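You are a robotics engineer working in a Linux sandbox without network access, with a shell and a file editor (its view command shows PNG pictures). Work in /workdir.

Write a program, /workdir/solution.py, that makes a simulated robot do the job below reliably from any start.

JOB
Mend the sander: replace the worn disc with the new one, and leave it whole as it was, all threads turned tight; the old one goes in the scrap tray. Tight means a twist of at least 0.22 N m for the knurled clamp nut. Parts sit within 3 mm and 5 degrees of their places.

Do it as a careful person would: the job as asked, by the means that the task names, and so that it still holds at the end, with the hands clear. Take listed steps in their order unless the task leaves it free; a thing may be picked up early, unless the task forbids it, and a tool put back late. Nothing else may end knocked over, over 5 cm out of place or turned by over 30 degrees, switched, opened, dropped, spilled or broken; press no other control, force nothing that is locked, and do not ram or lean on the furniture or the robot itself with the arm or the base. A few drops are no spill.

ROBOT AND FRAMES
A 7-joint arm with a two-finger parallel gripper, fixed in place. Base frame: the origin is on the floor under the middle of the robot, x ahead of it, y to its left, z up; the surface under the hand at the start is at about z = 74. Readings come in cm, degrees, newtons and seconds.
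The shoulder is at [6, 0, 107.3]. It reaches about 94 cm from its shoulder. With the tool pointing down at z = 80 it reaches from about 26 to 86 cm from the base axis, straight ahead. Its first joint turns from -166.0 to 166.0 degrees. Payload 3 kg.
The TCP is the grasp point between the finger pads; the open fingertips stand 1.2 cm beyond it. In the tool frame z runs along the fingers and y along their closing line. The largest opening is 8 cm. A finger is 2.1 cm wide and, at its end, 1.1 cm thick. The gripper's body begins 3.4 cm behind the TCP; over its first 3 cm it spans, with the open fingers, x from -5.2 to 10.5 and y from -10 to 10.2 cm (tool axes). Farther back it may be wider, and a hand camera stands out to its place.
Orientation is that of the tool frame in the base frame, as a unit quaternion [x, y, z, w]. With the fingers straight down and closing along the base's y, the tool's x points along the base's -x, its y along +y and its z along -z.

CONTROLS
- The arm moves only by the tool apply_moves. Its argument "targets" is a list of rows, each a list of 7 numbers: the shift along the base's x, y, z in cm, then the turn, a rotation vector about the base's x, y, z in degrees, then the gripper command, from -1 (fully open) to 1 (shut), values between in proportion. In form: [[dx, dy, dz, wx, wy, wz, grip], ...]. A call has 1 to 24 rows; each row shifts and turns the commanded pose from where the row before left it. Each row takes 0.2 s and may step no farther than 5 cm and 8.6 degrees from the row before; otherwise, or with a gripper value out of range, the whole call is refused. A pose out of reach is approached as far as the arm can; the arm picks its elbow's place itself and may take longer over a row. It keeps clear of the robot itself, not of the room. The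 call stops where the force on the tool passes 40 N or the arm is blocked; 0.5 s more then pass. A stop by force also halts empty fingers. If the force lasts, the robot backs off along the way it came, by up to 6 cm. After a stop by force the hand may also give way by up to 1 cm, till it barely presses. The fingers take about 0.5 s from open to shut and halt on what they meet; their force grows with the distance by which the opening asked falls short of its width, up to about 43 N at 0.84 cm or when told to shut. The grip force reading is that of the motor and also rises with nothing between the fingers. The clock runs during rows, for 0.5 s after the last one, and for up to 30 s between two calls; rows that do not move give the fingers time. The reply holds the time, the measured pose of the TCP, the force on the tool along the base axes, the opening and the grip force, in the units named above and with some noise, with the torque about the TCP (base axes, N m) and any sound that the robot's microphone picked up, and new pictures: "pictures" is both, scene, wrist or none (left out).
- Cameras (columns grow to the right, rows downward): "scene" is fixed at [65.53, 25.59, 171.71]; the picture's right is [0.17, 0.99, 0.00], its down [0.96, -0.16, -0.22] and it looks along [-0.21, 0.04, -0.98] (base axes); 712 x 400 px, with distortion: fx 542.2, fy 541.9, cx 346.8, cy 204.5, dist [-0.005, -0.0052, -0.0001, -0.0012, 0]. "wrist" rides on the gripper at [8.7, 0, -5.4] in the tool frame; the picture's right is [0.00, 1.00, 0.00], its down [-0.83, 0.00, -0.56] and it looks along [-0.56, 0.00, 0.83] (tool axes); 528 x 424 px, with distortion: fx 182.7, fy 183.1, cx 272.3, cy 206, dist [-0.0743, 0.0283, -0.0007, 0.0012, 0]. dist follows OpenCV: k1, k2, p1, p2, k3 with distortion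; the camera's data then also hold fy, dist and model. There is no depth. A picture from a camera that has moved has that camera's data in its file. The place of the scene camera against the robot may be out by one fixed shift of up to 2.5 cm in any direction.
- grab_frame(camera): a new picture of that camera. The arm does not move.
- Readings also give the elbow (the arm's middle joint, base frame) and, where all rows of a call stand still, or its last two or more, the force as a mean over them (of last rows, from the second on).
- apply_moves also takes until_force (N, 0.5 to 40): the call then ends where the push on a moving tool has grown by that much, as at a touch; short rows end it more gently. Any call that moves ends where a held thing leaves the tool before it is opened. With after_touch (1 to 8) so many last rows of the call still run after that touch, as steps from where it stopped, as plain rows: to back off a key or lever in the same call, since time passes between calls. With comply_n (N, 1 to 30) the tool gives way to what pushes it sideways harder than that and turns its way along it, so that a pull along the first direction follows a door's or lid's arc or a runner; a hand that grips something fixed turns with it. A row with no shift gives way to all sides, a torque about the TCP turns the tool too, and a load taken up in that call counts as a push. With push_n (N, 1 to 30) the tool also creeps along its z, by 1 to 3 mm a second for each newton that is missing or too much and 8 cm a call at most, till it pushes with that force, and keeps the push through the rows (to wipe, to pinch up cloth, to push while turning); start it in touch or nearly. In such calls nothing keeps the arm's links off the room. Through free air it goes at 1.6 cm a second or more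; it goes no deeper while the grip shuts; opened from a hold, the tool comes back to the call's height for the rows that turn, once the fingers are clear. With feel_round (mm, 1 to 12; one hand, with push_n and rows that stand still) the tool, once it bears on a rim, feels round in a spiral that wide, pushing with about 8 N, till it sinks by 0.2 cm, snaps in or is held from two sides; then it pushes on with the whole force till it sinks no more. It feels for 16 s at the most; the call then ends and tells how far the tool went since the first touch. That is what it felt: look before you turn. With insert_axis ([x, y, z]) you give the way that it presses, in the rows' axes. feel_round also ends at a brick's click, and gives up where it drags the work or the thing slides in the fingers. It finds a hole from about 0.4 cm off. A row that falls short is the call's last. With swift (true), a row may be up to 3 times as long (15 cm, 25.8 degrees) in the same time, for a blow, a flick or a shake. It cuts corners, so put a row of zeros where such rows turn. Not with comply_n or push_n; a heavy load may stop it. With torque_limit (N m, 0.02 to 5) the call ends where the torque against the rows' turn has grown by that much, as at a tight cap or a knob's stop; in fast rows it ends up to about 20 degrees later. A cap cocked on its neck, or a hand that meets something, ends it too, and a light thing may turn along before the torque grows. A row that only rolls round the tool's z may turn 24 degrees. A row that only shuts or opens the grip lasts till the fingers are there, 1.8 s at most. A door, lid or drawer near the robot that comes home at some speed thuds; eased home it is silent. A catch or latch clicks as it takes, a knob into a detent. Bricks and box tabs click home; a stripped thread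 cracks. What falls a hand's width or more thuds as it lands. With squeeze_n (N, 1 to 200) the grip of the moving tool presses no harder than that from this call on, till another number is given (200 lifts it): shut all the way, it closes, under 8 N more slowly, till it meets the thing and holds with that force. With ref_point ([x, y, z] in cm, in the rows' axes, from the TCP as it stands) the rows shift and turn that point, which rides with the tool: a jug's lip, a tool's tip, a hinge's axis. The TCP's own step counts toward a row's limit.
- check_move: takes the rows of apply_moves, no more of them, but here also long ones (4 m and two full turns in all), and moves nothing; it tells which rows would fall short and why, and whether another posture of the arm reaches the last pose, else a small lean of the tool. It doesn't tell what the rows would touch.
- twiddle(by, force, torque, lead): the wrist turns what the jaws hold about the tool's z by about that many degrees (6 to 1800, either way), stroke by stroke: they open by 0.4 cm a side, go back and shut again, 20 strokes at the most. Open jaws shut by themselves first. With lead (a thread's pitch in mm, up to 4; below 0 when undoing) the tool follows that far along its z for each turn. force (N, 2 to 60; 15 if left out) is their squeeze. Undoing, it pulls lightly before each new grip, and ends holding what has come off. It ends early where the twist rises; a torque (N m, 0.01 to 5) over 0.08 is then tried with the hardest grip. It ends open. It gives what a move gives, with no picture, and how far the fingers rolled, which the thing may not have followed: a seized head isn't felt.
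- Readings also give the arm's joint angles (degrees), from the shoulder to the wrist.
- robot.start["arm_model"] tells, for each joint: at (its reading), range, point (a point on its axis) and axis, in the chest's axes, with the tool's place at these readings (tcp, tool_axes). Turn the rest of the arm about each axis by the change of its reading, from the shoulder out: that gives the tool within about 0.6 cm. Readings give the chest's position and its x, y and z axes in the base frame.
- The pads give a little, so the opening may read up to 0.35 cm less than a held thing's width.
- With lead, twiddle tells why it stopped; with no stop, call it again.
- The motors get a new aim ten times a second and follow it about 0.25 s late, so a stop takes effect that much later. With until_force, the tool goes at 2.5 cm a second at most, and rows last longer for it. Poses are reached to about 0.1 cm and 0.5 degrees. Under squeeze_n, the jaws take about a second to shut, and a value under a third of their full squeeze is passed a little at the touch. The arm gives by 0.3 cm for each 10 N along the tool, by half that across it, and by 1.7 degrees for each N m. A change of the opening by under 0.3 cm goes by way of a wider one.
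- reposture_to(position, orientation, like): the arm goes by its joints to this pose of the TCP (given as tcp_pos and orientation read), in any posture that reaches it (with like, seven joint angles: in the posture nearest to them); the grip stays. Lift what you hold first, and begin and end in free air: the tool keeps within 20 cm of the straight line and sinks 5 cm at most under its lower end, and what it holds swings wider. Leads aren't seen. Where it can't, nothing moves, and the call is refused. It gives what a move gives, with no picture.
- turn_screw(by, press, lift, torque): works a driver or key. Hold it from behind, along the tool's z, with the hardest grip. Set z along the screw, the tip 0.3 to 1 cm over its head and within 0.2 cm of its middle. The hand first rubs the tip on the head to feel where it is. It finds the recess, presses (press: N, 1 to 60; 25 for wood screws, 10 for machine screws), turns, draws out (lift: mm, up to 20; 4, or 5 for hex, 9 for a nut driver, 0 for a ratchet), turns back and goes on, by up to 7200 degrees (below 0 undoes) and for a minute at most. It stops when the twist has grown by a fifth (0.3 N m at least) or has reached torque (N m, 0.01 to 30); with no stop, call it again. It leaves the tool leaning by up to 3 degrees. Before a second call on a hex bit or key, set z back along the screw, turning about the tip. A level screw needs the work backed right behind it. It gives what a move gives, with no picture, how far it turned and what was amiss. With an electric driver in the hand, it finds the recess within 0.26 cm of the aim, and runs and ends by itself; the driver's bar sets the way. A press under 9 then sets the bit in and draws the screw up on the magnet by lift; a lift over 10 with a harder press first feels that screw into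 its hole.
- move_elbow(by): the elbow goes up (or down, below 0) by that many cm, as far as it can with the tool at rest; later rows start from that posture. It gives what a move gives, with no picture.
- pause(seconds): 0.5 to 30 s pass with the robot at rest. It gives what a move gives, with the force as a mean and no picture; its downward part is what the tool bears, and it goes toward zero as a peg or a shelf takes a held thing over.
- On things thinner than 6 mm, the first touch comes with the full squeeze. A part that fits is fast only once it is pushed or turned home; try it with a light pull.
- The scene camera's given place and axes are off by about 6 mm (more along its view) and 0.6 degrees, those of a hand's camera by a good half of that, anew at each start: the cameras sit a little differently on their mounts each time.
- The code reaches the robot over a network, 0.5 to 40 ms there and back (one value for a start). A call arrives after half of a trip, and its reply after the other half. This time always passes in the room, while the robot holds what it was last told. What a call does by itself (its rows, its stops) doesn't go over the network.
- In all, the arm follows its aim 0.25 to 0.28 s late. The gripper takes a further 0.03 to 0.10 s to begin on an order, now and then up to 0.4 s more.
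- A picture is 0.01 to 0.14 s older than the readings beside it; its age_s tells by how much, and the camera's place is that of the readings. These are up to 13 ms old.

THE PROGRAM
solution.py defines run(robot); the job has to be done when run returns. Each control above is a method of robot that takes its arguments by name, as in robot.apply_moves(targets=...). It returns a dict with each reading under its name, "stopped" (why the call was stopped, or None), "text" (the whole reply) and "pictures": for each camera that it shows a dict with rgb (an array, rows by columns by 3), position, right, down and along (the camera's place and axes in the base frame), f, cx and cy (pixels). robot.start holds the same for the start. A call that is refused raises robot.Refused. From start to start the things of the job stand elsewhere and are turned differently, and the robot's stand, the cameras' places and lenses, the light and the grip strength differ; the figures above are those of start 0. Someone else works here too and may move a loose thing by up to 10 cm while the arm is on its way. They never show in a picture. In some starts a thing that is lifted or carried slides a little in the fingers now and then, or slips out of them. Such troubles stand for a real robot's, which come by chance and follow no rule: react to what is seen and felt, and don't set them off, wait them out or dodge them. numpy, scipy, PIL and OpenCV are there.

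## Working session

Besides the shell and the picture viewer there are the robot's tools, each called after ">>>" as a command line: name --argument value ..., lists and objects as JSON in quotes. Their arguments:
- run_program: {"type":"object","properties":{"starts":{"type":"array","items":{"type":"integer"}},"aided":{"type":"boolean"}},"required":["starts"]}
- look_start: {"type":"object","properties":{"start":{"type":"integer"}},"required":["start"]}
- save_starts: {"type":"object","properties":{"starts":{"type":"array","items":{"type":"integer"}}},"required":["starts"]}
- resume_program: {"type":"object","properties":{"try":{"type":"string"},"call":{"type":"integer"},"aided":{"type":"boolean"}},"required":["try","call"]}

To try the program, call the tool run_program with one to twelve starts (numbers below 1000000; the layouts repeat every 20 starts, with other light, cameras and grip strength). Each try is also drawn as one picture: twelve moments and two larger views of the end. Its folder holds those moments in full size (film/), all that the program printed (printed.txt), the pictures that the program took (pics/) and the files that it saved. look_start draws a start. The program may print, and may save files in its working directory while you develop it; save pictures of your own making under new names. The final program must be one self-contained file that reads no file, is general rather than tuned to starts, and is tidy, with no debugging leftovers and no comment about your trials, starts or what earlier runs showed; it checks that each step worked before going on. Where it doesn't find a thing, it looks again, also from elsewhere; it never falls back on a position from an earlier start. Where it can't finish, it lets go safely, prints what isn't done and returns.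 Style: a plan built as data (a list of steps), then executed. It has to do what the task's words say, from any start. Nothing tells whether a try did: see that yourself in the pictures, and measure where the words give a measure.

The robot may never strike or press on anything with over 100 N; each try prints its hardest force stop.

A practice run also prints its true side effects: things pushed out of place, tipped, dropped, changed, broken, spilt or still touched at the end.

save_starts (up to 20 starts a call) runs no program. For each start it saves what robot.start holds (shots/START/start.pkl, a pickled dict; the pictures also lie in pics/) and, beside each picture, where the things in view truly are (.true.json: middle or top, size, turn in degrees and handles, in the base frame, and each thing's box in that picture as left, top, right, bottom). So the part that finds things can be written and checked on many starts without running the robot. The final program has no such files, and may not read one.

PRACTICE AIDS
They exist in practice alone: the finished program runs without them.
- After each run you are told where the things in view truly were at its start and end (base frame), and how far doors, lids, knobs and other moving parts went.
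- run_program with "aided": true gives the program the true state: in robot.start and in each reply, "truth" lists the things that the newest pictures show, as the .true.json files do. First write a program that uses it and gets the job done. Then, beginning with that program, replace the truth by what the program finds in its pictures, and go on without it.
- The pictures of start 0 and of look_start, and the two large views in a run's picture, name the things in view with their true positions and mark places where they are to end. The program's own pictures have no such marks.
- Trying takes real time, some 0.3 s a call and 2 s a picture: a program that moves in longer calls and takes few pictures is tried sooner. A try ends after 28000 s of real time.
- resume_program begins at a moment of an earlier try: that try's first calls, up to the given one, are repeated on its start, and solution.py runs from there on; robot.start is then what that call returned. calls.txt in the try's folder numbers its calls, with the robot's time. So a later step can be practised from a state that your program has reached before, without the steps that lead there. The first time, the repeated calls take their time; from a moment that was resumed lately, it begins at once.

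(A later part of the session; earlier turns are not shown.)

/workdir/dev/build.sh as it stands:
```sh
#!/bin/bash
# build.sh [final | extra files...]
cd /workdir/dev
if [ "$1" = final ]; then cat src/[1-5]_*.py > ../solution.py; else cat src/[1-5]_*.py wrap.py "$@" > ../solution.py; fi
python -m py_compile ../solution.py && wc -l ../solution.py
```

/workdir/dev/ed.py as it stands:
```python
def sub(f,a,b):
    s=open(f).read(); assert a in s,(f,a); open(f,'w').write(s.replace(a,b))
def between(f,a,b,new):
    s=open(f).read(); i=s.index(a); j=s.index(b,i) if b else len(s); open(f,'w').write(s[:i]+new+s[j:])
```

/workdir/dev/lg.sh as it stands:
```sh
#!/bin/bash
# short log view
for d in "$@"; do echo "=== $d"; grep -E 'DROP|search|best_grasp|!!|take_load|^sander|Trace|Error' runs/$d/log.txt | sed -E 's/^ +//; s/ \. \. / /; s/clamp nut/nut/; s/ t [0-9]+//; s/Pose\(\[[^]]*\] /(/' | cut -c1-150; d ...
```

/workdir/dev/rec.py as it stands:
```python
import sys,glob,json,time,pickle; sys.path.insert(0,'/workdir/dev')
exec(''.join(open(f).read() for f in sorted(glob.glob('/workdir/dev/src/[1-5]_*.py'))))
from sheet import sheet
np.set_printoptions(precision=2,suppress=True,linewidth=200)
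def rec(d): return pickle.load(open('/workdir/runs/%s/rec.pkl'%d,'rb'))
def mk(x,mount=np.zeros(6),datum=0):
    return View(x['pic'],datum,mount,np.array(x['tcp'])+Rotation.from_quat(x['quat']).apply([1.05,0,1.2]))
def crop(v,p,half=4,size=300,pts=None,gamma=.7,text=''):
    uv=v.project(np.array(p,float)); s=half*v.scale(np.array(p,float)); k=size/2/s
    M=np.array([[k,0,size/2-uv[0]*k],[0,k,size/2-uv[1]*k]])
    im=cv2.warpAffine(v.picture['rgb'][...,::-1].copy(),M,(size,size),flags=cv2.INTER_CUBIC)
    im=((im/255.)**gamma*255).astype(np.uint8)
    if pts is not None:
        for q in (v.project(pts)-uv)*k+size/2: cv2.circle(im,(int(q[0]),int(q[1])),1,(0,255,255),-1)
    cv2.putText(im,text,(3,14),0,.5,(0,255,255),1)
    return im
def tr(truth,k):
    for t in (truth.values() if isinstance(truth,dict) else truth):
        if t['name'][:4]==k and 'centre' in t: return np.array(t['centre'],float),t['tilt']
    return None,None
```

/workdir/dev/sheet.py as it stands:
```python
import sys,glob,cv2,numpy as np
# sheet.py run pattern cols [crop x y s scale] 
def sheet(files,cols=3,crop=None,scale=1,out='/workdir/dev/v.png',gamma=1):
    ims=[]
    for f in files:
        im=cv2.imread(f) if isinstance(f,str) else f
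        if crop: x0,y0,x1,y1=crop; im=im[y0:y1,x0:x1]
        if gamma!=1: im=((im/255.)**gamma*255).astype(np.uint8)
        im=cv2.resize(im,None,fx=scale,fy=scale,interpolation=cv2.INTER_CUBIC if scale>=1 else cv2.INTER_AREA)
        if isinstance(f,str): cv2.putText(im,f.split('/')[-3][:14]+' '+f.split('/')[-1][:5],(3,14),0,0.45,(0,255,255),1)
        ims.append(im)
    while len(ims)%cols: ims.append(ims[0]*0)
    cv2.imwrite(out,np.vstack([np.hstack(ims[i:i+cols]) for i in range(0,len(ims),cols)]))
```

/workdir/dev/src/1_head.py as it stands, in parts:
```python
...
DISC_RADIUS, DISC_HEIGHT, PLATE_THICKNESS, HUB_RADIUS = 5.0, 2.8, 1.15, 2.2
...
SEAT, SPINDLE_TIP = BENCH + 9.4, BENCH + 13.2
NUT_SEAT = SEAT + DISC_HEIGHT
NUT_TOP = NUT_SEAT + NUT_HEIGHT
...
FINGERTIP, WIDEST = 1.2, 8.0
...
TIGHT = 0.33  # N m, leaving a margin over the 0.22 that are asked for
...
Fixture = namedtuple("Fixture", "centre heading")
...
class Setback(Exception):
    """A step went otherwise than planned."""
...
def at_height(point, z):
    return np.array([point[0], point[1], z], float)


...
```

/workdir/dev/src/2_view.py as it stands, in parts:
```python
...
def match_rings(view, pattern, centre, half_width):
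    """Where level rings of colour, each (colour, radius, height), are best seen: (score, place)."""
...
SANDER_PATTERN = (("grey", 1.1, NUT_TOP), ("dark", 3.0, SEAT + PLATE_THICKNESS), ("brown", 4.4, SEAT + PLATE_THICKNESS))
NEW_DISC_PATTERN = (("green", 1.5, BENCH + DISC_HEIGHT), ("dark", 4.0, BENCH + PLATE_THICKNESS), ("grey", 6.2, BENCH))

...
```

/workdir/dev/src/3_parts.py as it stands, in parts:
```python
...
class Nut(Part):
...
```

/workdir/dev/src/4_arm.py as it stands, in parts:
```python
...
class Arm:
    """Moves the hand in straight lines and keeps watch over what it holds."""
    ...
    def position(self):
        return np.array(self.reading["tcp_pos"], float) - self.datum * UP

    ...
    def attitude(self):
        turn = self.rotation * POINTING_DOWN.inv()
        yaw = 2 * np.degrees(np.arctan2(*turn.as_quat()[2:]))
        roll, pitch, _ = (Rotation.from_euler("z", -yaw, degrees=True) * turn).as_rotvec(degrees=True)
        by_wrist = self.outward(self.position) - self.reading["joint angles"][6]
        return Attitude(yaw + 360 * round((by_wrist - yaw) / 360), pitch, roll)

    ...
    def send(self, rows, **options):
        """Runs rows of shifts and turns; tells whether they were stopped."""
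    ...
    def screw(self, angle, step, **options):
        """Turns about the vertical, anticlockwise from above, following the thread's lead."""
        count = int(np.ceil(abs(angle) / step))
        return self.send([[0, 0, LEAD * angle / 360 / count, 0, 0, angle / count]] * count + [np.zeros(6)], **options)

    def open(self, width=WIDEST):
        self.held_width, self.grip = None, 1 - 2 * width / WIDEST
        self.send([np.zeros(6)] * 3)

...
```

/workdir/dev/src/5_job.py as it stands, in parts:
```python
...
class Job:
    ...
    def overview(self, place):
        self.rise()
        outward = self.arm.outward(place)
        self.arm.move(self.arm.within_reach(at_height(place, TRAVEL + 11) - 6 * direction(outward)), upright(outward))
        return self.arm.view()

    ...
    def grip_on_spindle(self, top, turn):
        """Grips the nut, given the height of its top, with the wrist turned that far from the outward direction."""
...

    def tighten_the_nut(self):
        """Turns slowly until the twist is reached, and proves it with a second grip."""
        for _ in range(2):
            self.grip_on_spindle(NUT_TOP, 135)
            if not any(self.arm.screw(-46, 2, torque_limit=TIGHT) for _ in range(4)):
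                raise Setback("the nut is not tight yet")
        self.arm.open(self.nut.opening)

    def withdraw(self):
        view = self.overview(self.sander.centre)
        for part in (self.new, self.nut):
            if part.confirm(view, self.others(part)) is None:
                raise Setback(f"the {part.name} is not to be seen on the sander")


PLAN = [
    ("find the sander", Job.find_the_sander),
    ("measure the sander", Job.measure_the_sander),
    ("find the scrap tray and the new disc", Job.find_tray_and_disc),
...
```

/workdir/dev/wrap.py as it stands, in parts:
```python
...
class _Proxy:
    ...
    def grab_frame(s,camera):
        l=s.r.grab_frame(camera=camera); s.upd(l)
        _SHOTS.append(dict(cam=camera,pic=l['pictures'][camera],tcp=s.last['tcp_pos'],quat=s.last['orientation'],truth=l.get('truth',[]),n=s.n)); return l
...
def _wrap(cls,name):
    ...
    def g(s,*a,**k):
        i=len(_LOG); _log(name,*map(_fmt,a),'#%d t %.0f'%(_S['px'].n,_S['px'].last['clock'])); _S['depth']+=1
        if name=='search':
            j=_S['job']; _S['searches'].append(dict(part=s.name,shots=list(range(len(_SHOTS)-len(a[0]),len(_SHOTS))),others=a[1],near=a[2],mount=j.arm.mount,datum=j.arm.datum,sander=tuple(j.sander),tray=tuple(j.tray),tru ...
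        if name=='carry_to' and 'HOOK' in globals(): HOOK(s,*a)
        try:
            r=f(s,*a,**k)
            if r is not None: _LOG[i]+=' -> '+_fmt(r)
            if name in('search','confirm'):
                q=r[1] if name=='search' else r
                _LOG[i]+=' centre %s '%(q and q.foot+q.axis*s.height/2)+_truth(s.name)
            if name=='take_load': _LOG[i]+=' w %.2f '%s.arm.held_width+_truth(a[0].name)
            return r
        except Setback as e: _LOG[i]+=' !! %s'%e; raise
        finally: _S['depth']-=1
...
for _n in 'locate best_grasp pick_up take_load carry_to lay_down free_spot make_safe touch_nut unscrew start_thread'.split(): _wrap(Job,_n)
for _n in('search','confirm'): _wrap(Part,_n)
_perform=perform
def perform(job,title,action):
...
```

>>> run_program --starts '[32,33,34,35]'

```text
start 32: the program ran to its end; ended at 552 s after 262 calls; force stops 0; side effects: none; picture: runs/020_start32/film.png
truly, at the start (base frame, cm): new disc middle [22.7, 42.0, 75.4], turned -105.0 degrees; knurled clamp nut middle [45.2, 32.5, 87.1], turned -45.0 degrees; worn disc middle [45.2, 32.5, 84.8], turned -45.0 degrees; scrap tray top [58.7, 17.7, 74.4], turned -45.0 degrees; scrap tray middle [58.7, 17.7, 77.0], turned -45.0 degrees
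truly, at the end (base frame, cm): new disc middle [45.2, 32.5, 84.8], turned -105.0 degrees; knurled clamp nut middle [45.2, 32.5, 87.1], turned 163.0 degrees; worn disc middle [58.9, 17.3, 75.8], turned -85.0 degrees; scrap tray top [58.7, 17.7, 74.4], turned -45.0 degrees; scrap tray middle [58.7, 17.7, 77.0], turned -45.0 degrees
While trying to take the hand away and look the sander over: the new disc is not to be seen on the sander.
While trying to take the hand away and look the sander over: the new disc is not to be seen on the sander.
While trying to take the hand away and look the sander over: the new disc is not to be seen on the sander.
While trying to take the hand away and look the sander over: the new disc is not to be seen on the sander.
While trying to take the hand away and look the sander over: the new disc is not to be seen on the sander.
While trying to take the hand away and look the sander over: the new disc is not to be seen on the sander.
While trying to take the hand away and look the sander over: the new disc is not to be seen on the sander.
Not done: take the hand away and look the sander over.

start 33: the program ran to its end; ended at 564 s after 265 calls; force stops 0; side effects: none; picture: runs/020_start33/film.png
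truly, at the start (base frame, cm): new disc middle [34.8, 51.1, 75.4], turned -89.0 degrees; knurled clamp nut middle [48.8, 43.1, 87.1], turned -45.0 degrees; worn disc middle [48.8, 43.1, 84.8], turned -45.0 degrees; scrap tray top [62.2, 28.3, 74.4], turned -45.0 degrees
truly, at the end (base frame, cm): new disc middle [48.7, 43.1, 84.8], turned -89.0 degrees; knurled clamp nut middle [48.8, 43.1, 87.1], turned 161.0 degrees; worn disc middle [62.9, 28.3, 75.8], turned -90.0 degrees; scrap tray top [62.2, 28.3, 74.4], turned -45.0 degrees; scrap tray middle [62.2, 28.3, 77.0], turned -45.0 degrees
While trying to take the hand away and look the sander over: the new disc is not to be seen on the sander.
While trying to take the hand away and look the sander over: the new disc is not to be seen on the sander.
While trying to take the hand away and look the sander over: the new disc is not to be seen on the sander.
While trying to take the hand away and look the sander over: the new disc is not to be seen on the sander.
While trying to take the hand away and look the sander over: the new disc is not to be seen on the sander.
While trying to take the hand away and look the sander over: the new disc is not to be seen on the sander.
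While trying to take the hand away and look the sander over: the new disc is not to be seen on the sander.
Not done: take the hand away and look the sander over.

start 34: the program ran to its end; ended at 555 s after 261 calls; force stops 0; side effects: none; picture: runs/020_start34/film.png
truly, at the start (base frame, cm): new disc middle [32.2, 50.6, 75.4], turned 83.0 degrees; knurled clamp nut middle [45.3, 39.6, 87.1], turned -45.0 degrees; worn disc middle [45.3, 39.6, 84.8], turned -45.0 degrees; scrap tray top [58.7, 24.7, 74.4], turned -45.0 degrees
truly, at the end (base frame, cm): new disc middle [45.2, 39.6, 84.8], turned 83.0 degrees; knurled clamp nut middle [45.3, 39.6, 87.1], turned 163.0 degrees; worn disc middle [59.1, 24.7, 75.8], turned -90.0 degrees; scrap tray top [58.7, 24.7, 74.4], turned -45.0 degrees; scrap tray middle [58.7, 24.7, 77.0], turned -45.0 degrees
While trying to take the hand away and look the sander over: the new disc is not to be seen on the sander.
While trying to take the hand away and look the sander over: the new disc is not to be seen on the sander.
While trying to take the hand away and look the sander over: the new disc is not to be seen on the sander.
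While trying to take the hand away and look the sander over: the new disc is not to be seen on the sander.
While trying to take the hand away and look the sander over: the new disc is not to be seen on the sander.
While trying to take the hand away and look the sander over: the new disc is not to be seen on the sander.
While trying to take the hand away and look the sander over: the new disc is not to be seen on the sander.
Not done: take the hand away and look the sander over.

start 35: the program ran to its end; ended at 624 s after 285 calls; force stops 0; side effects: none; picture: runs/020_start35/film.png
truly, at the start (base frame, cm): new disc middle [37.5, -4.9, 75.4], turned 76.0 degrees; knurled clamp nut middle [50.0, -9.0, 87.1], turned -90.0 degrees; worn disc middle [50.0, -9.0, 84.8], turned -90.0 degrees; scrap tray top [49.0, -29.0, 74.4], turned -90.0 degrees; scrap tray middle [49.0, -29.0, 77.0], turned -90.0 degrees
truly, at the end (base frame, cm): new disc middle [50.0, -9.0, 84.8], turned 76.0 degrees; knurled clamp nut middle [50.0, -9.0, 87.1], turned -72.0 degrees; worn disc middle [48.9, -29.4, 75.8], turned -123.0 degrees; scrap tray top [49.0, -29.0, 74.4], turned -90.0 degrees; scrap tray middle [49.0, -29.0, 77.0], turned -90.0 degrees
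While trying to take off the clamp nut and lay it on the bench: it slipped out of the fingers.
While trying to take the hand away and look the sander over: the new disc is not to be seen on the sander.
While trying to take the hand away and look the sander over: the new disc is not to be seen on the sander.
While trying to take the hand away and look the sander over: the new disc is not to be seen on the sander.
While trying to take the hand away and look the sander over: the new disc is not to be seen on the sander.
While trying to take the hand away and look the sander over: the new disc is not to be seen on the sander.
While trying to take the hand away and look the sander over: the new disc is not to be seen on the sander.
While trying to take the hand away and look the sander over: the new disc is not to be seen on the sander.
Not done: take the hand away and look the sander over.
```

View /workdir/runs/020_start32/film.png

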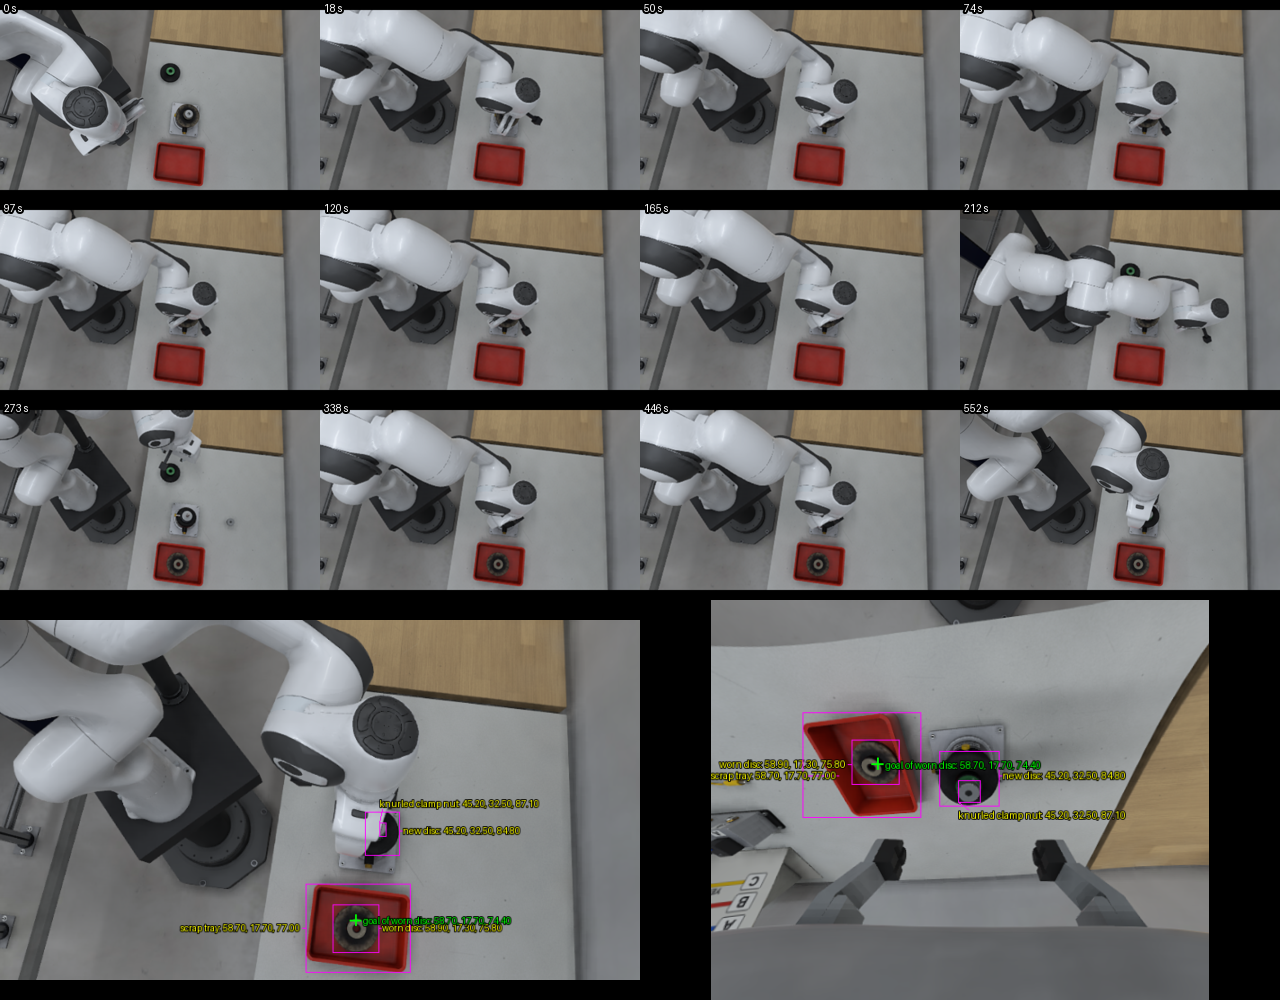

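```bash
cd /workdir && sed -n '/== fit the new/,$p' runs/020_start32/log.txt | cut -c1-210 | head -70; cat > dev/t3.py <<'E'
exec(open('/workdir/dev/rec.py').read())
ims=[]
for d in ['020_start32','020_start33','020_start34','020_start35']:
    r=rec(d); x=r['shots'][-1]; v=mk(x)
    c={'020_start32':[45.2,32.5],'020_start33':[48.8,43.1],'020_start34':[45.3,39.6],'020_start35':[50,-9]}[d]
    ims.append(crop(v,[*c,86],half=9,size=380))
cv2.imwrite('/workdir/dev/v.png',np.hstack(ims))
E
python dev/t3.py
```

```text
== fit the new disc #129
pick_up new disc #129 t 266
  best_grasp new disc #129 t 266 -> ([22.67 42.1  76.75],(113.38,0.00,0),7.00,4.40,0.00)
  confirm . . #131 t 273 -> Pose([22.67 41.92 74.  ] tilt 0 az 0) centre [22.67 41.92 75.4 ] 
  confirm . . #133 t 275 -> Pose([22.69 41.92 74.  ] tilt 0 az 0) centre [22.69 41.92 75.4 ] 
  take_load new disc Pose([22.68 42.01 74.  ] tilt 0 az 0) #141 t 285 w 4.28 
carry_to [45.23 32.53  0.  ] (113.00,0.00,0.00) #141 t 285
#147 t 298.7 [45.23, 32.63, 88.57] w 4.28 F [-1.0, 0.5, -0.5] T -0.01 stopped in row 19: the force on the tool changed b []
#148 t 304.6 [45.19, 32.54, 86.17] w 4.28 F [0.4, 0.5, -0.8] T -0.01 stopped in row 6: it sank and bears again, or is h []
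confirm . . #152 t 309 -> Pose([45.18 32.41 83.4 ] tilt 0 az 0) centre [45.18 32.41 84.8 ] 
== screw the clamp nut on #152
pick_up clamp nut #152 t 309
  best_grasp clamp nut #152 t 309 -> ([59.32 48.56 75.6 ],(77.31,0.00,0),5.60,3.30,45.00)
  confirm . . #154 t 313 -> Pose([59.45 48.53 74.  ] tilt 0 az 0) centre [59.45 48.53 74.9 ] 
  confirm . . #156 t 315 -> Pose([59.25 48.48 74.  ] tilt 0 az 0) centre [59.25 48.48 74.9 ] 
  take_load clamp nut Pose([59.34 48.56 74.  ] tilt 0 az 0) #160 t 321 w 3.27 
start_thread #160 t 321
  carry_to [45.23 32.53  0.  ] (174.64,0.00,0.00) #160 t 321
  #165 t 333.1 [45.22, 32.54, 88.61] w 3.24 F [0.1, -1.3, 0.0] T -0.02 stopped in row 18: the force on the tool changed b []
  #167 t 338.0 [45.25, 32.55, 88.56] w 3.24 F [-0.5, -0.5, -0.3] T -0.05 stopped in row 3: the force on the tool changed by []
touch_nut #167 t 338 -> 88.80
  #173 t 348.1 [45.22, 32.51, 89.99] w 0.01 F [-0.4, -0.5, 0.3] T -0.01 stopped in row 15: the force on the tool changed b []
#222 t 498.9 [45.28, 32.52, 87.71] w 3.26 F [0.0, 1.2, -1.3] T 0.01 stopped in row 7: the torque grew by the amount as []
touch_nut #222 t 499 -> 88.00
  #228 t 510.1 [45.18, 32.59, 89.19] w 0.02 F [-0.3, -0.6, 0.8] T 0.03 stopped in row 22: the force on the tool changed b []
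== tighten the clamp nut #229
#234 t 521.6 [45.17, 32.58, 87.73] w 3.25 F [-2.2, -1.3, 1.4] T -0.27 stopped in row 13: the torque grew by the amount a []
#238 t 529.8 [45.25, 32.51, 87.74] w 3.24 F [-1.0, -0.9, 1.9] T -0.3 stopped in row 15: the torque grew by the amount a []
== take the hand away and look the sander over #239
confirm . . #243 t 538 centre None 
make_safe #243 t 538
confirm . . #246 t 540 centre None 
make_safe #246 t 540
confirm . . #249 t 542 centre None 
make_safe #249 t 542
confirm . . #252 t 544 centre None 
make_safe #252 t 544
confirm . . #255 t 547 centre None 
make_safe #255 t 547
confirm . . #258 t 549 centre None 
make_safe #258 t 549
confirm . . #261 t 551 centre None 
make_safe #261 t 551
```

View /workdir/dev/v.png

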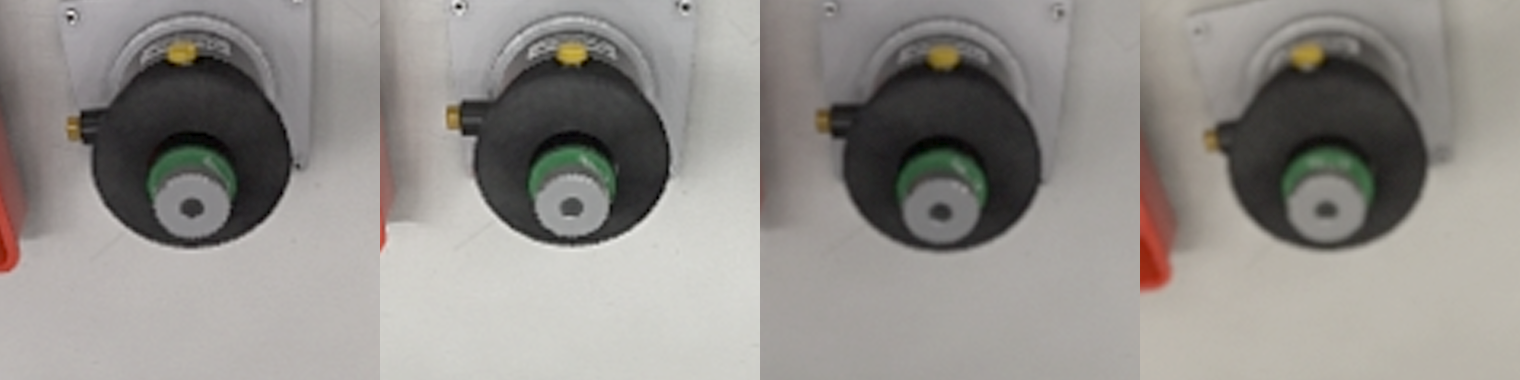

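```bash
cd /workdir/dev/src && python - <<'E'
exec(open('../ed.py').read())
sub('2_view.py','NEW_DISC_PATTERN = (','MENDED_PATTERN = (("grey", 1.1, NUT_TOP), ("green", 1.85, NUT_SEAT), ("dark", 4.4, SEAT + PLATE_THICKNESS))\nNEW_DISC_PATTERN = (')
between('5_job.py','    def withdraw(self):','\n\nPLAN = [','''    def withdraw(self):
        score, _ = match_rings(self.overview(self.sander.centre), MENDED_PATTERN, self.sander.centre, 1)
        if score < 0.15:
            raise Setback("the new disc and the nut are not to be seen on the sander")
''')
E
cd /workdir && cat > dev/t3.py <<'E'
exec(open('/workdir/dev/rec.py').read())
for d in ['020_start32','020_start33','020_start34','020_start35']:
    r=rec(d); 
    c={'020_start32':[45.2,32.5],'020_start33':[48.8,43.1],'020_start34':[45.3,39.6],'020_start35':[50,-9]}[d]
    for x in (r['shots'][-1],r['shots'][1]):
        v=mk(x); print(d,match_rings(v,MENDED_PATTERN,np.array([*c,0.]),1))
E
python dev/t3.py; grep -h -A3 '== tighten' runs/020_*/log.txt | cut -c1-140; dev/lg.sh 020_start35; grep -h 'w 4\.' runs/020_*/log.txt | grep stopped | cut -c1-160;  dev/build.sh; rm -rf __pycache__
```

```text
020_start32 (np.float64(0.43956539034843445), array([44.95, 32.5 ,  0.  ]))
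020_start32 (np.float64(0.0), array([44.7, 32. ,  0. ]))
020_start33 (np.float64(0.4213757732775747), array([48.47, 42.93,  0.  ]))
020_start33 (np.float64(0.0), array([48.3, 42.6,  0. ]))
020_start34 (np.float64(0.4826144383625923), array([45.63, 39.27,  0.  ]))
020_start34 (np.float64(0.0), array([44.8, 39.1,  0. ]))
020_start35 (np.float64(0.4605501015024185), array([49.75, -9.  ,  0.  ]))
020_start35 (np.float64(0.0), array([49.5, -9.5,  0. ]))
== tighten the clamp nut #229
#234 t 521.6 [45.17, 32.58, 87.73] w 3.25 F [-2.2, -1.3, 1.4] T -0.27 stopped in row 13: the torque grew by the amount a []
#238 t 529.8 [45.25, 32.51, 87.74] w 3.24 F [-1.0, -0.9, 1.9] T -0.3 stopped in row 15: the torque grew by the amount a []
== take the hand away and look the sander over #239
--
== tighten the clamp nut #232
#237 t 535.4 [48.78, 43.13, 87.67] w 3.29 F [-1.2, -3.1, 2.4] T -0.02 stopped in row 6: the torque grew by the amount as []
#241 t 540.5 [48.81, 43.13, 87.67] w 3.23 F [1.7, 3.7, 0.1] T -0.16 stopped in row 4: the torque grew by the amount as []
== take the hand away and look the sander over #242
--
== tighten the clamp nut #226
#233 t 526.9 [45.23, 39.6, 87.68] w 3.29 F [-0.1, -1.0, 0.9] T -0.01 stopped in row 3: the torque grew by the amount as []
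#237 t 531.8 [45.23, 39.6, 87.68] w 3.25 F [0.6, -0.2, 0.4] T -0.16 stopped in row 3: the torque grew by the amount as []
== take the hand away and look the sander over #238
--
== tighten the clamp nut #252
#257 t 592.4 [49.99, -8.97, 87.72] w 3.23 F [0.4, -0.9, 0.2] T -0.19 stopped in row 15: the torque grew by the amount a []
#261 t 601.9 [50.0, -9.02, 87.73] w 3.25 F [3.2, -2.0, 0.0] T 0.1 stopped in row 18: the torque grew by the amount a []
== take the hand away and look the sander over #262
=== 020_start35
sander Fixture(centre=array([50.01, -8.99,  0.  ]), heading=np.float64(270.0)) tray Fixture(centre=array([ 48.91, -29.37,  74.  ]), heading=np.float64
take_load nut (tilt 0 az 0) #94 w 3.31 
lay_down [68.03  0.97 74.  ] 125.91 #94 !! it slipped out of the fingers
carry_to [68.03  0.97 74.  ] (125.91,0.00,0.00) #94 !! it slipped out of the fingers
search [50.   -8.98 90.74] 18 #106 -> (0.76,(tilt 2 az 40)) centre [49.99 -9.06 87.83] 
take_load nut (tilt 0 az 0) #121 w 3.30 
best_grasp worn disc #129 -> ([50.01 -8.99 86.15],(33.47,0.00,0),7.00,4.40,0.00)
take_load worn disc (tilt 0 az 0) #139 w 4.29 
search [ 48.97 -29.44  74.98] 18 #156 -> (0.75,(tilt 5 az -9)) centre [ 49.17 -29.43  75.63] 
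best_grasp new disc #156 -> ([37.51 -4.99 76.75],(-23.98,0.00,0),7.00,4.40,0.00)
take_load new disc (tilt 0 az 0) #164 w 4.23 
best_grasp nut #174 -> ([68.15  0.93 75.6 ],(45.87,0.00,0),5.60,3.30,45.00)
take_load nut (tilt 0 az 0) #184 w 3.25 
#147 t 298.7 [45.23, 32.63, 88.57] w 4.28 F [-1.0, 0.5, -0.5] T -0.01 stopped in row 19: the force on the tool changed b []
#148 t 304.6 [45.19, 32.54, 86.17] w 4.28 F [0.4, 0.5, -0.8] T -0.01 stopped in row 6: it sank and bears again, or is h []
#144 t 303.0 [48.74, 43.11, 86.23] w 4.27 F [3.1, 2.2, 0.7] T 0.02 stopped in row 8: the force on the tool changed by []
#140 t 301.6 [45.36, 39.66, 86.11] w 4.29 F [0.0, -0.3, -0.2] T 0.0 stopped in row 8: the force on the tool changed by []
#170 t 368.3 [50.14, -9.01, 86.22] w 4.23 F [-0.4, -0.4, 0.9] T 0.0 stopped in row 7: the force on the tool changed by []
1219 ../solution.py
```

```bash
cd /workdir && cat > dev/x4.py <<'E'
def run(robot):
    px=_Proxy(robot); arm=Arm(px); job=Job.__new__(Job); job.arm=arm; job.nut=Nut()
    c=arm.position.copy(); job.sander=Fixture(at_height(c,0),0)
    def tr():
        l=robot.grab_frame(camera='scene'); l=robot.grab_frame(camera='wrist')
        return [(t.get('turn'),t.get('centre')) for t in l.get('truth',[]) if t['name'][:4]=='knur']
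    print('start',arm.position,arm.attitude,arm.reading['ft_torque'],arm.reading['grasp_force'],tr())
    arm.grip=1.0
    job.grip_on_spindle(NUT_TOP,90)
    print('gripped',arm.reading['ft_torque'],arm.reading['grasp_force'],arm.reading['grip_width'],tr())
    for i in range(30):
        arm.send([[0,0,0,0,0,-1.0]]+[np.zeros(6)]*3)
        r=arm.reading
        print(i,'%.1f'%arm.attitude.yaw,r['ft_torque'][2],r['grip_width'],[(t.get('turn')) for t in r.get('truth',[]) if t['name'][:4]=='knur'] , tr() if i%3==2 else '')
E
dev/build.sh x4.py; rm -rf __pycache__; tail -8 runs/020_start35/calls.txt | cut -c1-200;  sed -n 250,264p runs/020_start35/calls.txt | cut -c1-260
```

```text
1233 ../solution.py
278 618.7 s grab_frame
279 619.9 s apply_moves
280 620.8 s apply_moves
281 620.9 s grab_frame
282 622.0 s apply_moves
283 623.0 s apply_moves
284 623.0 s grab_frame
285 624.2 s apply_moves
250 575.3 s apply_moves
251 580.4 s apply_moves
252 581.4 s apply_moves
253 582.9 s apply_moves
254 585.0 s apply_moves
255 586.4 s apply_moves
256 587.7 s apply_moves
257 592.4 s apply_moves
258 593.7 s apply_moves
259 595.2 s apply_moves
260 597.0 s apply_moves
261 601.9 s apply_moves
262 603.2 s apply_moves
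263 605.5 s apply_moves
264 606.5 s apply_moves
```

>>> resume_program --try "020_start35" --call 262 --aided true

```text
start 35: the program crashed; ended at 614 s after 6 calls; force stops 2, the hardest at 43 N; side effects: none; picture: runs/021_start35/film.png
truly, at the start (base frame, cm): new disc middle [37.5, -4.9, 75.4], turned 76.0 degrees; knurled clamp nut middle [50.0, -9.0, 87.1], turned -90.0 degrees; worn disc middle [50.0, -9.0, 84.8], turned -90.0 degrees; scrap tray top [49.0, -29.0, 74.4], turned -90.0 degrees; scrap tray middle [49.0, -29.0, 77.0], turned -90.0 degrees
truly, at the end (base frame, cm): new disc middle [37.5, -4.9, 75.4], turned 76.0 degrees; knurled clamp nut middle [68.0, 1.0, 74.9], turned -91.0 degrees; worn disc middle [49.1, -29.5, 75.8], turned -123.0 degrees; scrap tray top [49.0, -29.0, 74.4], turned -90.0 degrees; scrap tray middle [49.0, -29.0, 77.0], turned -90.0 degrees
start [49.75 -9.81 88.05] Attitude(yaw=np.float64(-106.42060070697782), pitch=np.float64(-0.4802814893427923), roll=np.float64(0.6422461986036337)) [-0.01, -0.02, -0.01] 0.0 [(None, [68.0, 1.0, 74.9])]
Traceback (most recent call last):
  File "solution.py", line 1228, in run
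    job.grip_on_spindle(NUT_TOP,90)
    ~~~~~~~~~~~~~~~~~~~^^^^^^^^^^^^
  File "solution.py", line 959, in grip_on_spindle
    arm.shut(self.nut.grip_width)
    ~~~~~~~~^^^^^^^^^^^^^^^^^^^^^
  File "solution.py", line 656, in shut
    raise Setback("the fingers did not close on it squarely")
<run_path>.Setback: the fingers did not close on it squarely
```

>>> resume_program --try "020_start33" --call 242 --aided true

```text
start 33: the program ran to its end; ended at 584 s after 57 calls; force stops 0; side effects: head nut is still touched; picture: runs/022_start33/film.png
truly, at the start (base frame, cm): new disc middle [34.8, 51.1, 75.4], turned -89.0 degrees; knurled clamp nut middle [48.8, 43.1, 87.1], turned -45.0 degrees; worn disc middle [48.8, 43.1, 84.8], turned -45.0 degrees; scrap tray top [62.2, 28.3, 74.4], turned -45.0 degrees
truly, at the end (base frame, cm): new disc middle [48.7, 43.1, 84.8], turned -90.0 degrees; knurled clamp nut middle [48.8, 43.1, 87.1], turned 156.0 degrees; worn disc middle [62.9, 28.3, 75.8], turned -91.0 degrees; scrap tray middle [62.2, 28.3, 77.0], turned -45.0 degrees
start [48.71 43.15 87.71] Attitude(yaw=np.float64(176.6777759096202), pitch=np.float64(0.22899023194727777), roll=np.float64(-0.006640716726471067)) [0.02, 0.01, -0.01] 0.0 [(None, [48.8, 43.1, 87.1])]
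gripped [0.12, -0.12, 0.12] 41.1 3.35 [(None, [48.8, 43.1, 87.1])]
0 135.0 0.21 3.35 [None] 
1 133.8 0.17 3.35 [None] 
2 133.0 0.28 3.36 [None] [(None, [48.8, 43.1, 87.1])]
3 131.8 0.21 3.36 [None] 
4 131.0 0.19 3.36 [None] 
5 129.7 0.2 3.36 [None] [(None, [48.8, 43.1, 87.1])]
6 128.9 0.27 3.36 [None] 
7 127.5 0.13 3.36 [None] 
8 126.8 0.09 3.35 [None] [(None, [48.8, 43.1, 87.1])]
9 125.7 0.12 3.35 [None] 
10 124.7 0.07 3.35 [None] 
11 123.5 0.07 3.32 [None] [(None, [48.8, 43.1, 87.1])]
12 122.6 0.09 3.31 [None] 
13 121.5 -0.09 3.31 [None] 
14 120.4 -0.07 3.31 [None] [(None, [48.8, 43.1, 87.1])]
15 119.2 -0.12 3.27 [None] 
16 118.3 -0.09 3.26 [None] 
17 117.3 -0.14 3.26 [None] [(None, [48.8, 43.1, 87.1])]
18 116.4 -0.06 3.24 [None] 
19 115.4 -0.11 3.24 [None] 
20 114.7 0.26 3.24 [None] [(None, [48.8, 43.1, 87.1])]
21 114.0 0.12 3.24 [None] 
22 113.1 0.42 3.24 [None] 
23 112.2 0.38 3.24 [None] [(None, [48.8, 43.1, 87.1])]
24 111.3 0.41 3.24 [None] 
25 110.4 0.46 3.24 [None] 
26 109.4 0.36 3.24 [None] [(None, [48.8, 43.1, 87.1])]
27 108.2 0.46 3.3 [None] 
28 107.2 0.51 3.26 [None] 
29 106.3 0.57 3.27 [None] [(None, [48.8, 43.1, 87.1])]
```

```bash
cd /workdir/dev/src && python - <<'E'
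exec(open('../ed.py').read())
sub('4_arm.py','''    def open(self, width=WIDEST):''','''    def twist(self):
        """The torque about the vertical with the hand at rest, as a mean of several readings."""
        readings = []
        for _ in range(4):
            self.send([np.zeros(6)])
            readings.append(self.reading["ft_torque"][2])
        return np.mean(readings)

    def open(self, width=WIDEST):''')
between('5_job.py','    def tighten_the_nut(self):','    def withdraw(self):','''    def tighten_the_nut(self):
        """Turns in small steps until the nut withstands the twist with the hand at rest."""
        arm = self.arm
        idle = arm.twist()
        self.grip_on_spindle(NUT_TOP, 135)
        for _ in range(90):
            if arm.screw(-1.5, 1.5):
                break
            if arm.reading["ft_torque"][2] - idle >= TIGHT and arm.twist() - idle >= TIGHT:
                return arm.open(self.nut.opening)
        raise Setback("the nut is not tight yet")

''')
E
cd /workdir/dev && python - <<'E'
exec(open('ed.py').read())
sub('wrap.py',"for _n in('search','confirm'): _wrap(Part,_n)","for _n in('search','confirm'): _wrap(Part,_n)\n_wrap(Arm,'twist')")
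sub('wrap.py',"' w %.2f '%s.arm.held_width","' w %.2f f %.0f '%(s.arm.held_width,s.arm.reading['grasp_force'])")
sub('lg.sh',"take_load|","take_load|twist|")
E
cd /workdir; dev/build.sh; rm -rf __pycache__
```

```text
1232 ../solution.py
```

>>> run_program --starts '[36,37,38,39,40,41,42,43,44,45,46,47]'

```text
start 36: the program ran to its end; ended at 574 s after 285 calls; force stops 0; side effects: none; picture: runs/023_start36/film.png
truly, at the start (base frame, cm): new disc middle [53.8, 50.9, 75.4], turned -175.0 degrees; knurled clamp nut middle [52.3, 32.5, 87.1], turned -45.0 degrees; worn disc middle [52.3, 32.5, 84.8], turned -45.0 degrees; scrap tray top [65.8, 17.7, 74.4], turned -45.0 degrees
truly, at the end (base frame, cm): new disc middle [52.3, 32.5, 84.8], turned -174.0 degrees; knurled clamp nut middle [52.3, 32.5, 87.1], turned 157.0 degrees; worn disc middle [66.2, 17.5, 75.8], turned -81.0 degrees; scrap tray top [65.8, 17.7, 74.4], turned -45.0 degrees; scrap tray middle [65.8, 17.7, 77.0], turned -45.0 degrees
Done: the new disc is on, the nut is tight and the worn disc is in the scrap tray.

start 37: the program ran to its end; ended at 635 s after 345 calls; force stops 0; side effects: none; picture: runs/023_start37/film.png
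truly, at the start (base frame, cm): new disc middle [21.3, 37.5, 75.4], turned 99.0 degrees; knurled clamp nut middle [38.2, 32.5, 87.1], turned -45.0 degrees; worn disc middle [38.2, 32.5, 84.8], turned -45.0 degrees; scrap tray top [51.6, 17.7, 74.4], turned -45.0 degrees; scrap tray middle [51.6, 17.7, 77.0], turned -45.0 degrees
truly, at the end (base frame, cm): new disc middle [38.2, 32.5, 84.8], turned 99.0 degrees; knurled clamp nut middle [38.2, 32.5, 87.1], turned -13.0 degrees; worn disc middle [51.8, 17.5, 75.8], turned -91.0 degrees; scrap tray top [51.6, 17.7, 74.4], turned -45.0 degrees; scrap tray middle [51.6, 17.7, 77.0], turned -45.0 degrees
Done: the new disc is on, the nut is tight and the worn disc is in the scrap tray.

start 38: the program ran to its end; ended at 608 s after 336 calls; force stops 0; side effects: none; picture: runs/023_start38/film.png
truly, at the start (base frame, cm): new disc middle [48.1, 60.1, 75.4], turned 55.0 degrees; knurled clamp nut middle [55.9, 43.1, 87.1], turned -45.0 degrees; worn disc middle [55.9, 43.1, 84.8], turned -45.0 degrees; scrap tray top [69.3, 28.3, 74.4], turned -45.0 degrees; scrap tray middle [69.3, 28.3, 77.0], turned -45.0 degrees
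truly, at the end (base frame, cm): new disc middle [55.9, 43.1, 84.8], turned 55.0 degrees; knurled clamp nut middle [55.9, 43.1, 87.1], turned 50.0 degrees; worn disc middle [69.3, 28.4, 75.8], turned -86.0 degrees; scrap tray top [69.3, 28.3, 74.4], turned -45.0 degrees; scrap tray middle [69.3, 28.3, 77.0], turned -45.0 degrees
Done: the new disc is on, the nut is tight and the worn disc is in the scrap tray.

start 39: the program ran to its end; ended at 646 s after 349 calls; force stops 0; side effects: none; picture: runs/023_start39/film.png
truly, at the start (base frame, cm): new disc middle [32.9, 49.0, 75.4], turned -51.0 degrees; knurled clamp nut middle [48.8, 43.1, 87.1], turned -45.0 degrees; worn disc middle [48.8, 43.1, 84.8], turned -45.0 degrees; scrap tray top [62.2, 28.3, 74.4], turned -45.0 degrees; scrap tray middle [62.2, 28.3, 77.0], turned -45.0 degrees
truly, at the end (base frame, cm): new disc middle [48.8, 43.1, 84.8], turned -49.0 degrees; knurled clamp nut middle [48.8, 43.1, 87.1], turned 157.0 degrees; worn disc middle [62.3, 28.1, 75.8], turned -91.0 degrees; scrap tray top [62.2, 28.3, 74.4], turned -45.0 degrees; scrap tray middle [62.2, 28.3, 77.0], turned -45.0 degrees
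While trying to fit the new disc: it slipped out of the fingers.
Done: the new disc is on, the nut is tight and the worn disc is in the scrap tray.

start 40: the program ran to its end; ended at 2003 s after 793 calls; force stops 0; side effects: head nut on the floor; picture: runs/023_start40/film.png
truly, at the start (base frame, cm): new disc middle [48.7, 47.2, 75.4], turned -78.0 degrees; knurled clamp nut middle [55.9, 36.1, 87.1], turned -45.0 degrees; worn disc middle [55.9, 36.1, 84.8], turned -45.0 degrees; scrap tray top [69.3, 21.2, 74.4], turned -45.0 degrees; scrap tray middle [69.3, 21.2, 77.0], turned -45.0 degrees
truly, at the end (base frame, cm): new disc middle [55.9, 36.1, 84.8], turned -83.0 degrees; worn disc middle [69.7, 20.8, 75.8], turned -81.0 degrees; scrap tray top [69.3, 21.2, 74.4], turned -45.0 degrees; scrap tray middle [69.3, 21.2, 77.0], turned -45.0 degrees
While trying to fit the new disc: it slipped out of the fingers.
While trying to fit the new disc: it slipped out of the fingers.
While trying to fit the new disc: it slipped out of the fingers.
While trying to screw the clamp nut on: it slipped out of the fingers.
While trying to screw the clamp nut on: the arm fell short of its aim.
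While trying to screw the clamp nut on: the arm fell short of its aim.
While trying to screw the clamp nut on: the arm fell short of its aim.
While trying to screw the clamp nut on: the arm fell short of its aim.
While trying to screw the clamp nut on: the arm fell short of its aim.
While trying to screw the clamp nut on: the arm fell short of its aim.
Not done: screw the clamp nut on; tighten the clamp nut; take the hand away and look the sander over.

start 41: the program ran to its end; ended at 669 s after 382 calls; force stops 0; side effects: none; picture: runs/023_start41/film.png
truly, at the start (base frame, cm): new disc middle [52.7, 65.9, 75.4], turned 55.0 degrees; knurled clamp nut middle [52.3, 46.7, 87.1], turned -45.0 degrees; worn disc middle [52.3, 46.7, 84.8], turned -45.0 degrees; scrap tray top [65.8, 31.8, 74.4], turned -45.0 degrees; scrap tray middle [65.8, 31.8, 77.0], turned -45.0 degrees
truly, at the end (base frame, cm): new disc middle [52.3, 46.7, 84.8], turned 22.0 degrees; knurled clamp nut middle [52.3, 46.7, 87.1], turned 159.0 degrees; worn disc middle [66.0, 31.8, 75.8], turned -91.0 degrees; scrap tray top [65.8, 31.8, 74.4], turned -45.0 degrees; scrap tray middle [65.8, 31.8, 77.0], turned -45.0 degrees
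Done: the new disc is on, the nut is tight and the worn disc is in the scrap tray.

start 42: the program ran to its end; ended at 761 s after 501 calls; force stops 0; side effects: none; picture: runs/023_start42/film.png
truly, at the start (base frame, cm): new disc middle [34.0, 50.3, 75.4], turned -169.0 degrees; knurled clamp nut middle [48.8, 43.1, 87.1], turned -45.0 degrees; worn disc middle [48.8, 43.1, 84.8], turned -45.0 degrees; scrap tray top [62.2, 28.3, 74.4], turned -45.0 degrees
truly, at the end (base frame, cm): new disc middle [48.7, 43.2, 84.8], turned -169.0 degrees; knurled clamp nut middle [48.8, 43.1, 87.1], turned 149.0 degrees; worn disc middle [62.4, 28.0, 75.8], turned -91.0 degrees; scrap tray top [62.2, 28.3, 74.4], turned -45.0 degrees; scrap tray middle [62.2, 28.3, 77.0], turned -45.0 degrees
While trying to tighten the clamp nut: the nut is not tight yet.
Done: the new disc is on, the nut is tight and the worn disc is in the scrap tray.

start 43: the program ran to its end; ended at 835 s after 527 calls; force stops 0; side effects: none; picture: runs/023_start43/film.png
truly, at the start (base frame, cm): new disc middle [38.6, 40.4, 75.4], turned 37.0 degrees; knurled clamp nut middle [48.8, 29.0, 87.1], turned -45.0 degrees; worn disc middle [48.8, 29.0, 84.8], turned -45.0 degrees; scrap tray top [62.2, 14.2, 74.4], turned -45.0 degrees; scrap tray middle [62.2, 14.2, 77.0], turned -45.0 degrees
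truly, at the end (base frame, cm): new disc middle [48.8, 29.0, 84.8], turned 35.0 degrees; knurled clamp nut middle [48.8, 29.0, 87.1], turned 122.0 degrees; worn disc middle [62.3, 14.0, 75.8], turned -79.0 degrees; scrap tray top [62.2, 14.2, 74.4], turned -45.0 degrees; scrap tray middle [62.2, 14.2, 77.0], turned -45.0 degrees
While trying to screw the clamp nut on: the clamp nut is not where it was.
While trying to tighten the clamp nut: the nut is not tight yet.
Done: the new disc is on, the nut is tight and the worn disc is in the scrap tray.

start 44: the program ran to its end; ended at 626 s after 368 calls; force stops 0; side effects: none; picture: runs/023_start44/film.png
truly, at the start (base frame, cm): new disc middle [19.0, 46.7, 75.4], turned -130.0 degrees; knurled clamp nut middle [38.2, 39.6, 87.1], turned -45.0 degrees; worn disc middle [38.2, 39.6, 84.8], turned -45.0 degrees; scrap tray top [51.6, 24.7, 74.4], turned -45.0 degrees
truly, at the end (base frame, cm): new disc middle [38.2, 39.6, 84.8], turned -129.0 degrees; knurled clamp nut middle [38.2, 39.6, 87.1], turned 177.0 degrees; worn disc middle [51.7, 24.6, 75.8], turned -97.0 degrees; scrap tray top [51.6, 24.7, 74.4], turned -45.0 degrees; scrap tray middle [51.6, 24.7, 77.0], turned -45.0 degrees
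Done: the new disc is on, the nut is tight and the worn disc is in the scrap tray.

start 45: the program ran to its end; ended at 556 s after 250 calls; force stops 0; side effects: none; picture: runs/023_start45/film.png
truly, at the start (base frame, cm): new disc middle [41.2, 59.4, 75.4], turned -133.0 degrees; knurled clamp nut middle [52.3, 39.6, 87.1], turned -45.0 degrees; worn disc middle [52.3, 39.6, 84.8], turned -45.0 degrees; scrap tray top [65.8, 24.8, 74.4], turned -45.0 degrees; scrap tray middle [65.8, 24.8, 77.0], turned -45.0 degrees
truly, at the end (base frame, cm): new disc middle [52.3, 39.7, 84.8], turned -133.0 degrees; knurled clamp nut middle [52.3, 39.6, 87.1], turned 61.0 degrees; worn disc middle [66.1, 24.5, 75.8], turned -86.0 degrees; scrap tray top [65.8, 24.8, 74.4], turned -45.0 degrees; scrap tray middle [65.8, 24.8, 77.0], turned -45.0 degrees
Done: the new disc is on, the nut is tight and the worn disc is in the scrap tray.

start 46: the program ran to its end; ended at 787 s after 503 calls; force stops 0; side effects: none; picture: runs/023_start46/film.png
truly, at the start (base frame, cm): new disc middle [47.7, 48.0, 75.4], turned -28.0 degrees; knurled clamp nut middle [55.9, 36.1, 87.1], turned -45.0 degrees; worn disc middle [55.9, 36.1, 84.8], turned -45.0 degrees; scrap tray top [69.3, 21.2, 74.4], turned -45.0 degrees
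truly, at the end (base frame, cm): new disc middle [55.8, 36.1, 84.8], turned -28.0 degrees; knurled clamp nut middle [55.9, 36.1, 87.1], turned 33.0 degrees; worn disc middle [69.6, 21.3, 75.8], turned -83.0 degrees; scrap tray top [69.3, 21.2, 74.4], turned -45.0 degrees; scrap tray middle [69.3, 21.2, 77.0], turned -45.0 degrees
While trying to fit the new disc: the fingers did not close on it squarely.
While trying to tighten the clamp nut: the nut is not tight yet.
Done: the new disc is on, the nut is tight and the worn disc is in the scrap tray.

start 47: the program ran to its end; ended at 672 s after 360 calls; force stops 0; side effects: none; picture: runs/023_start47/film.png
truly, at the start (base frame, cm): new disc middle [41.6, 59.4, 75.4], turned -2.0 degrees; knurled clamp nut middle [48.8, 43.1, 87.1], turned -45.0 degrees; worn disc middle [48.8, 43.1, 84.8], turned -45.0 degrees; scrap tray top [62.2, 28.3, 74.4], turned -45.0 degrees
truly, at the end (base frame, cm): new disc middle [48.8, 43.2, 84.8], turned -2.0 degrees; knurled clamp nut middle [48.8, 43.1, 87.1], turned 74.0 degrees; worn disc middle [62.4, 28.2, 75.8], turned -91.0 degrees; scrap tray top [62.2, 28.3, 74.4], turned -45.0 degrees; scrap tray middle [62.2, 28.3, 77.0], turned -45.0 degrees
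While trying to screw the clamp nut on: it slipped out of the fingers.
Done: the new disc is on, the nut is tight and the worn disc is in the scrap tray.
```

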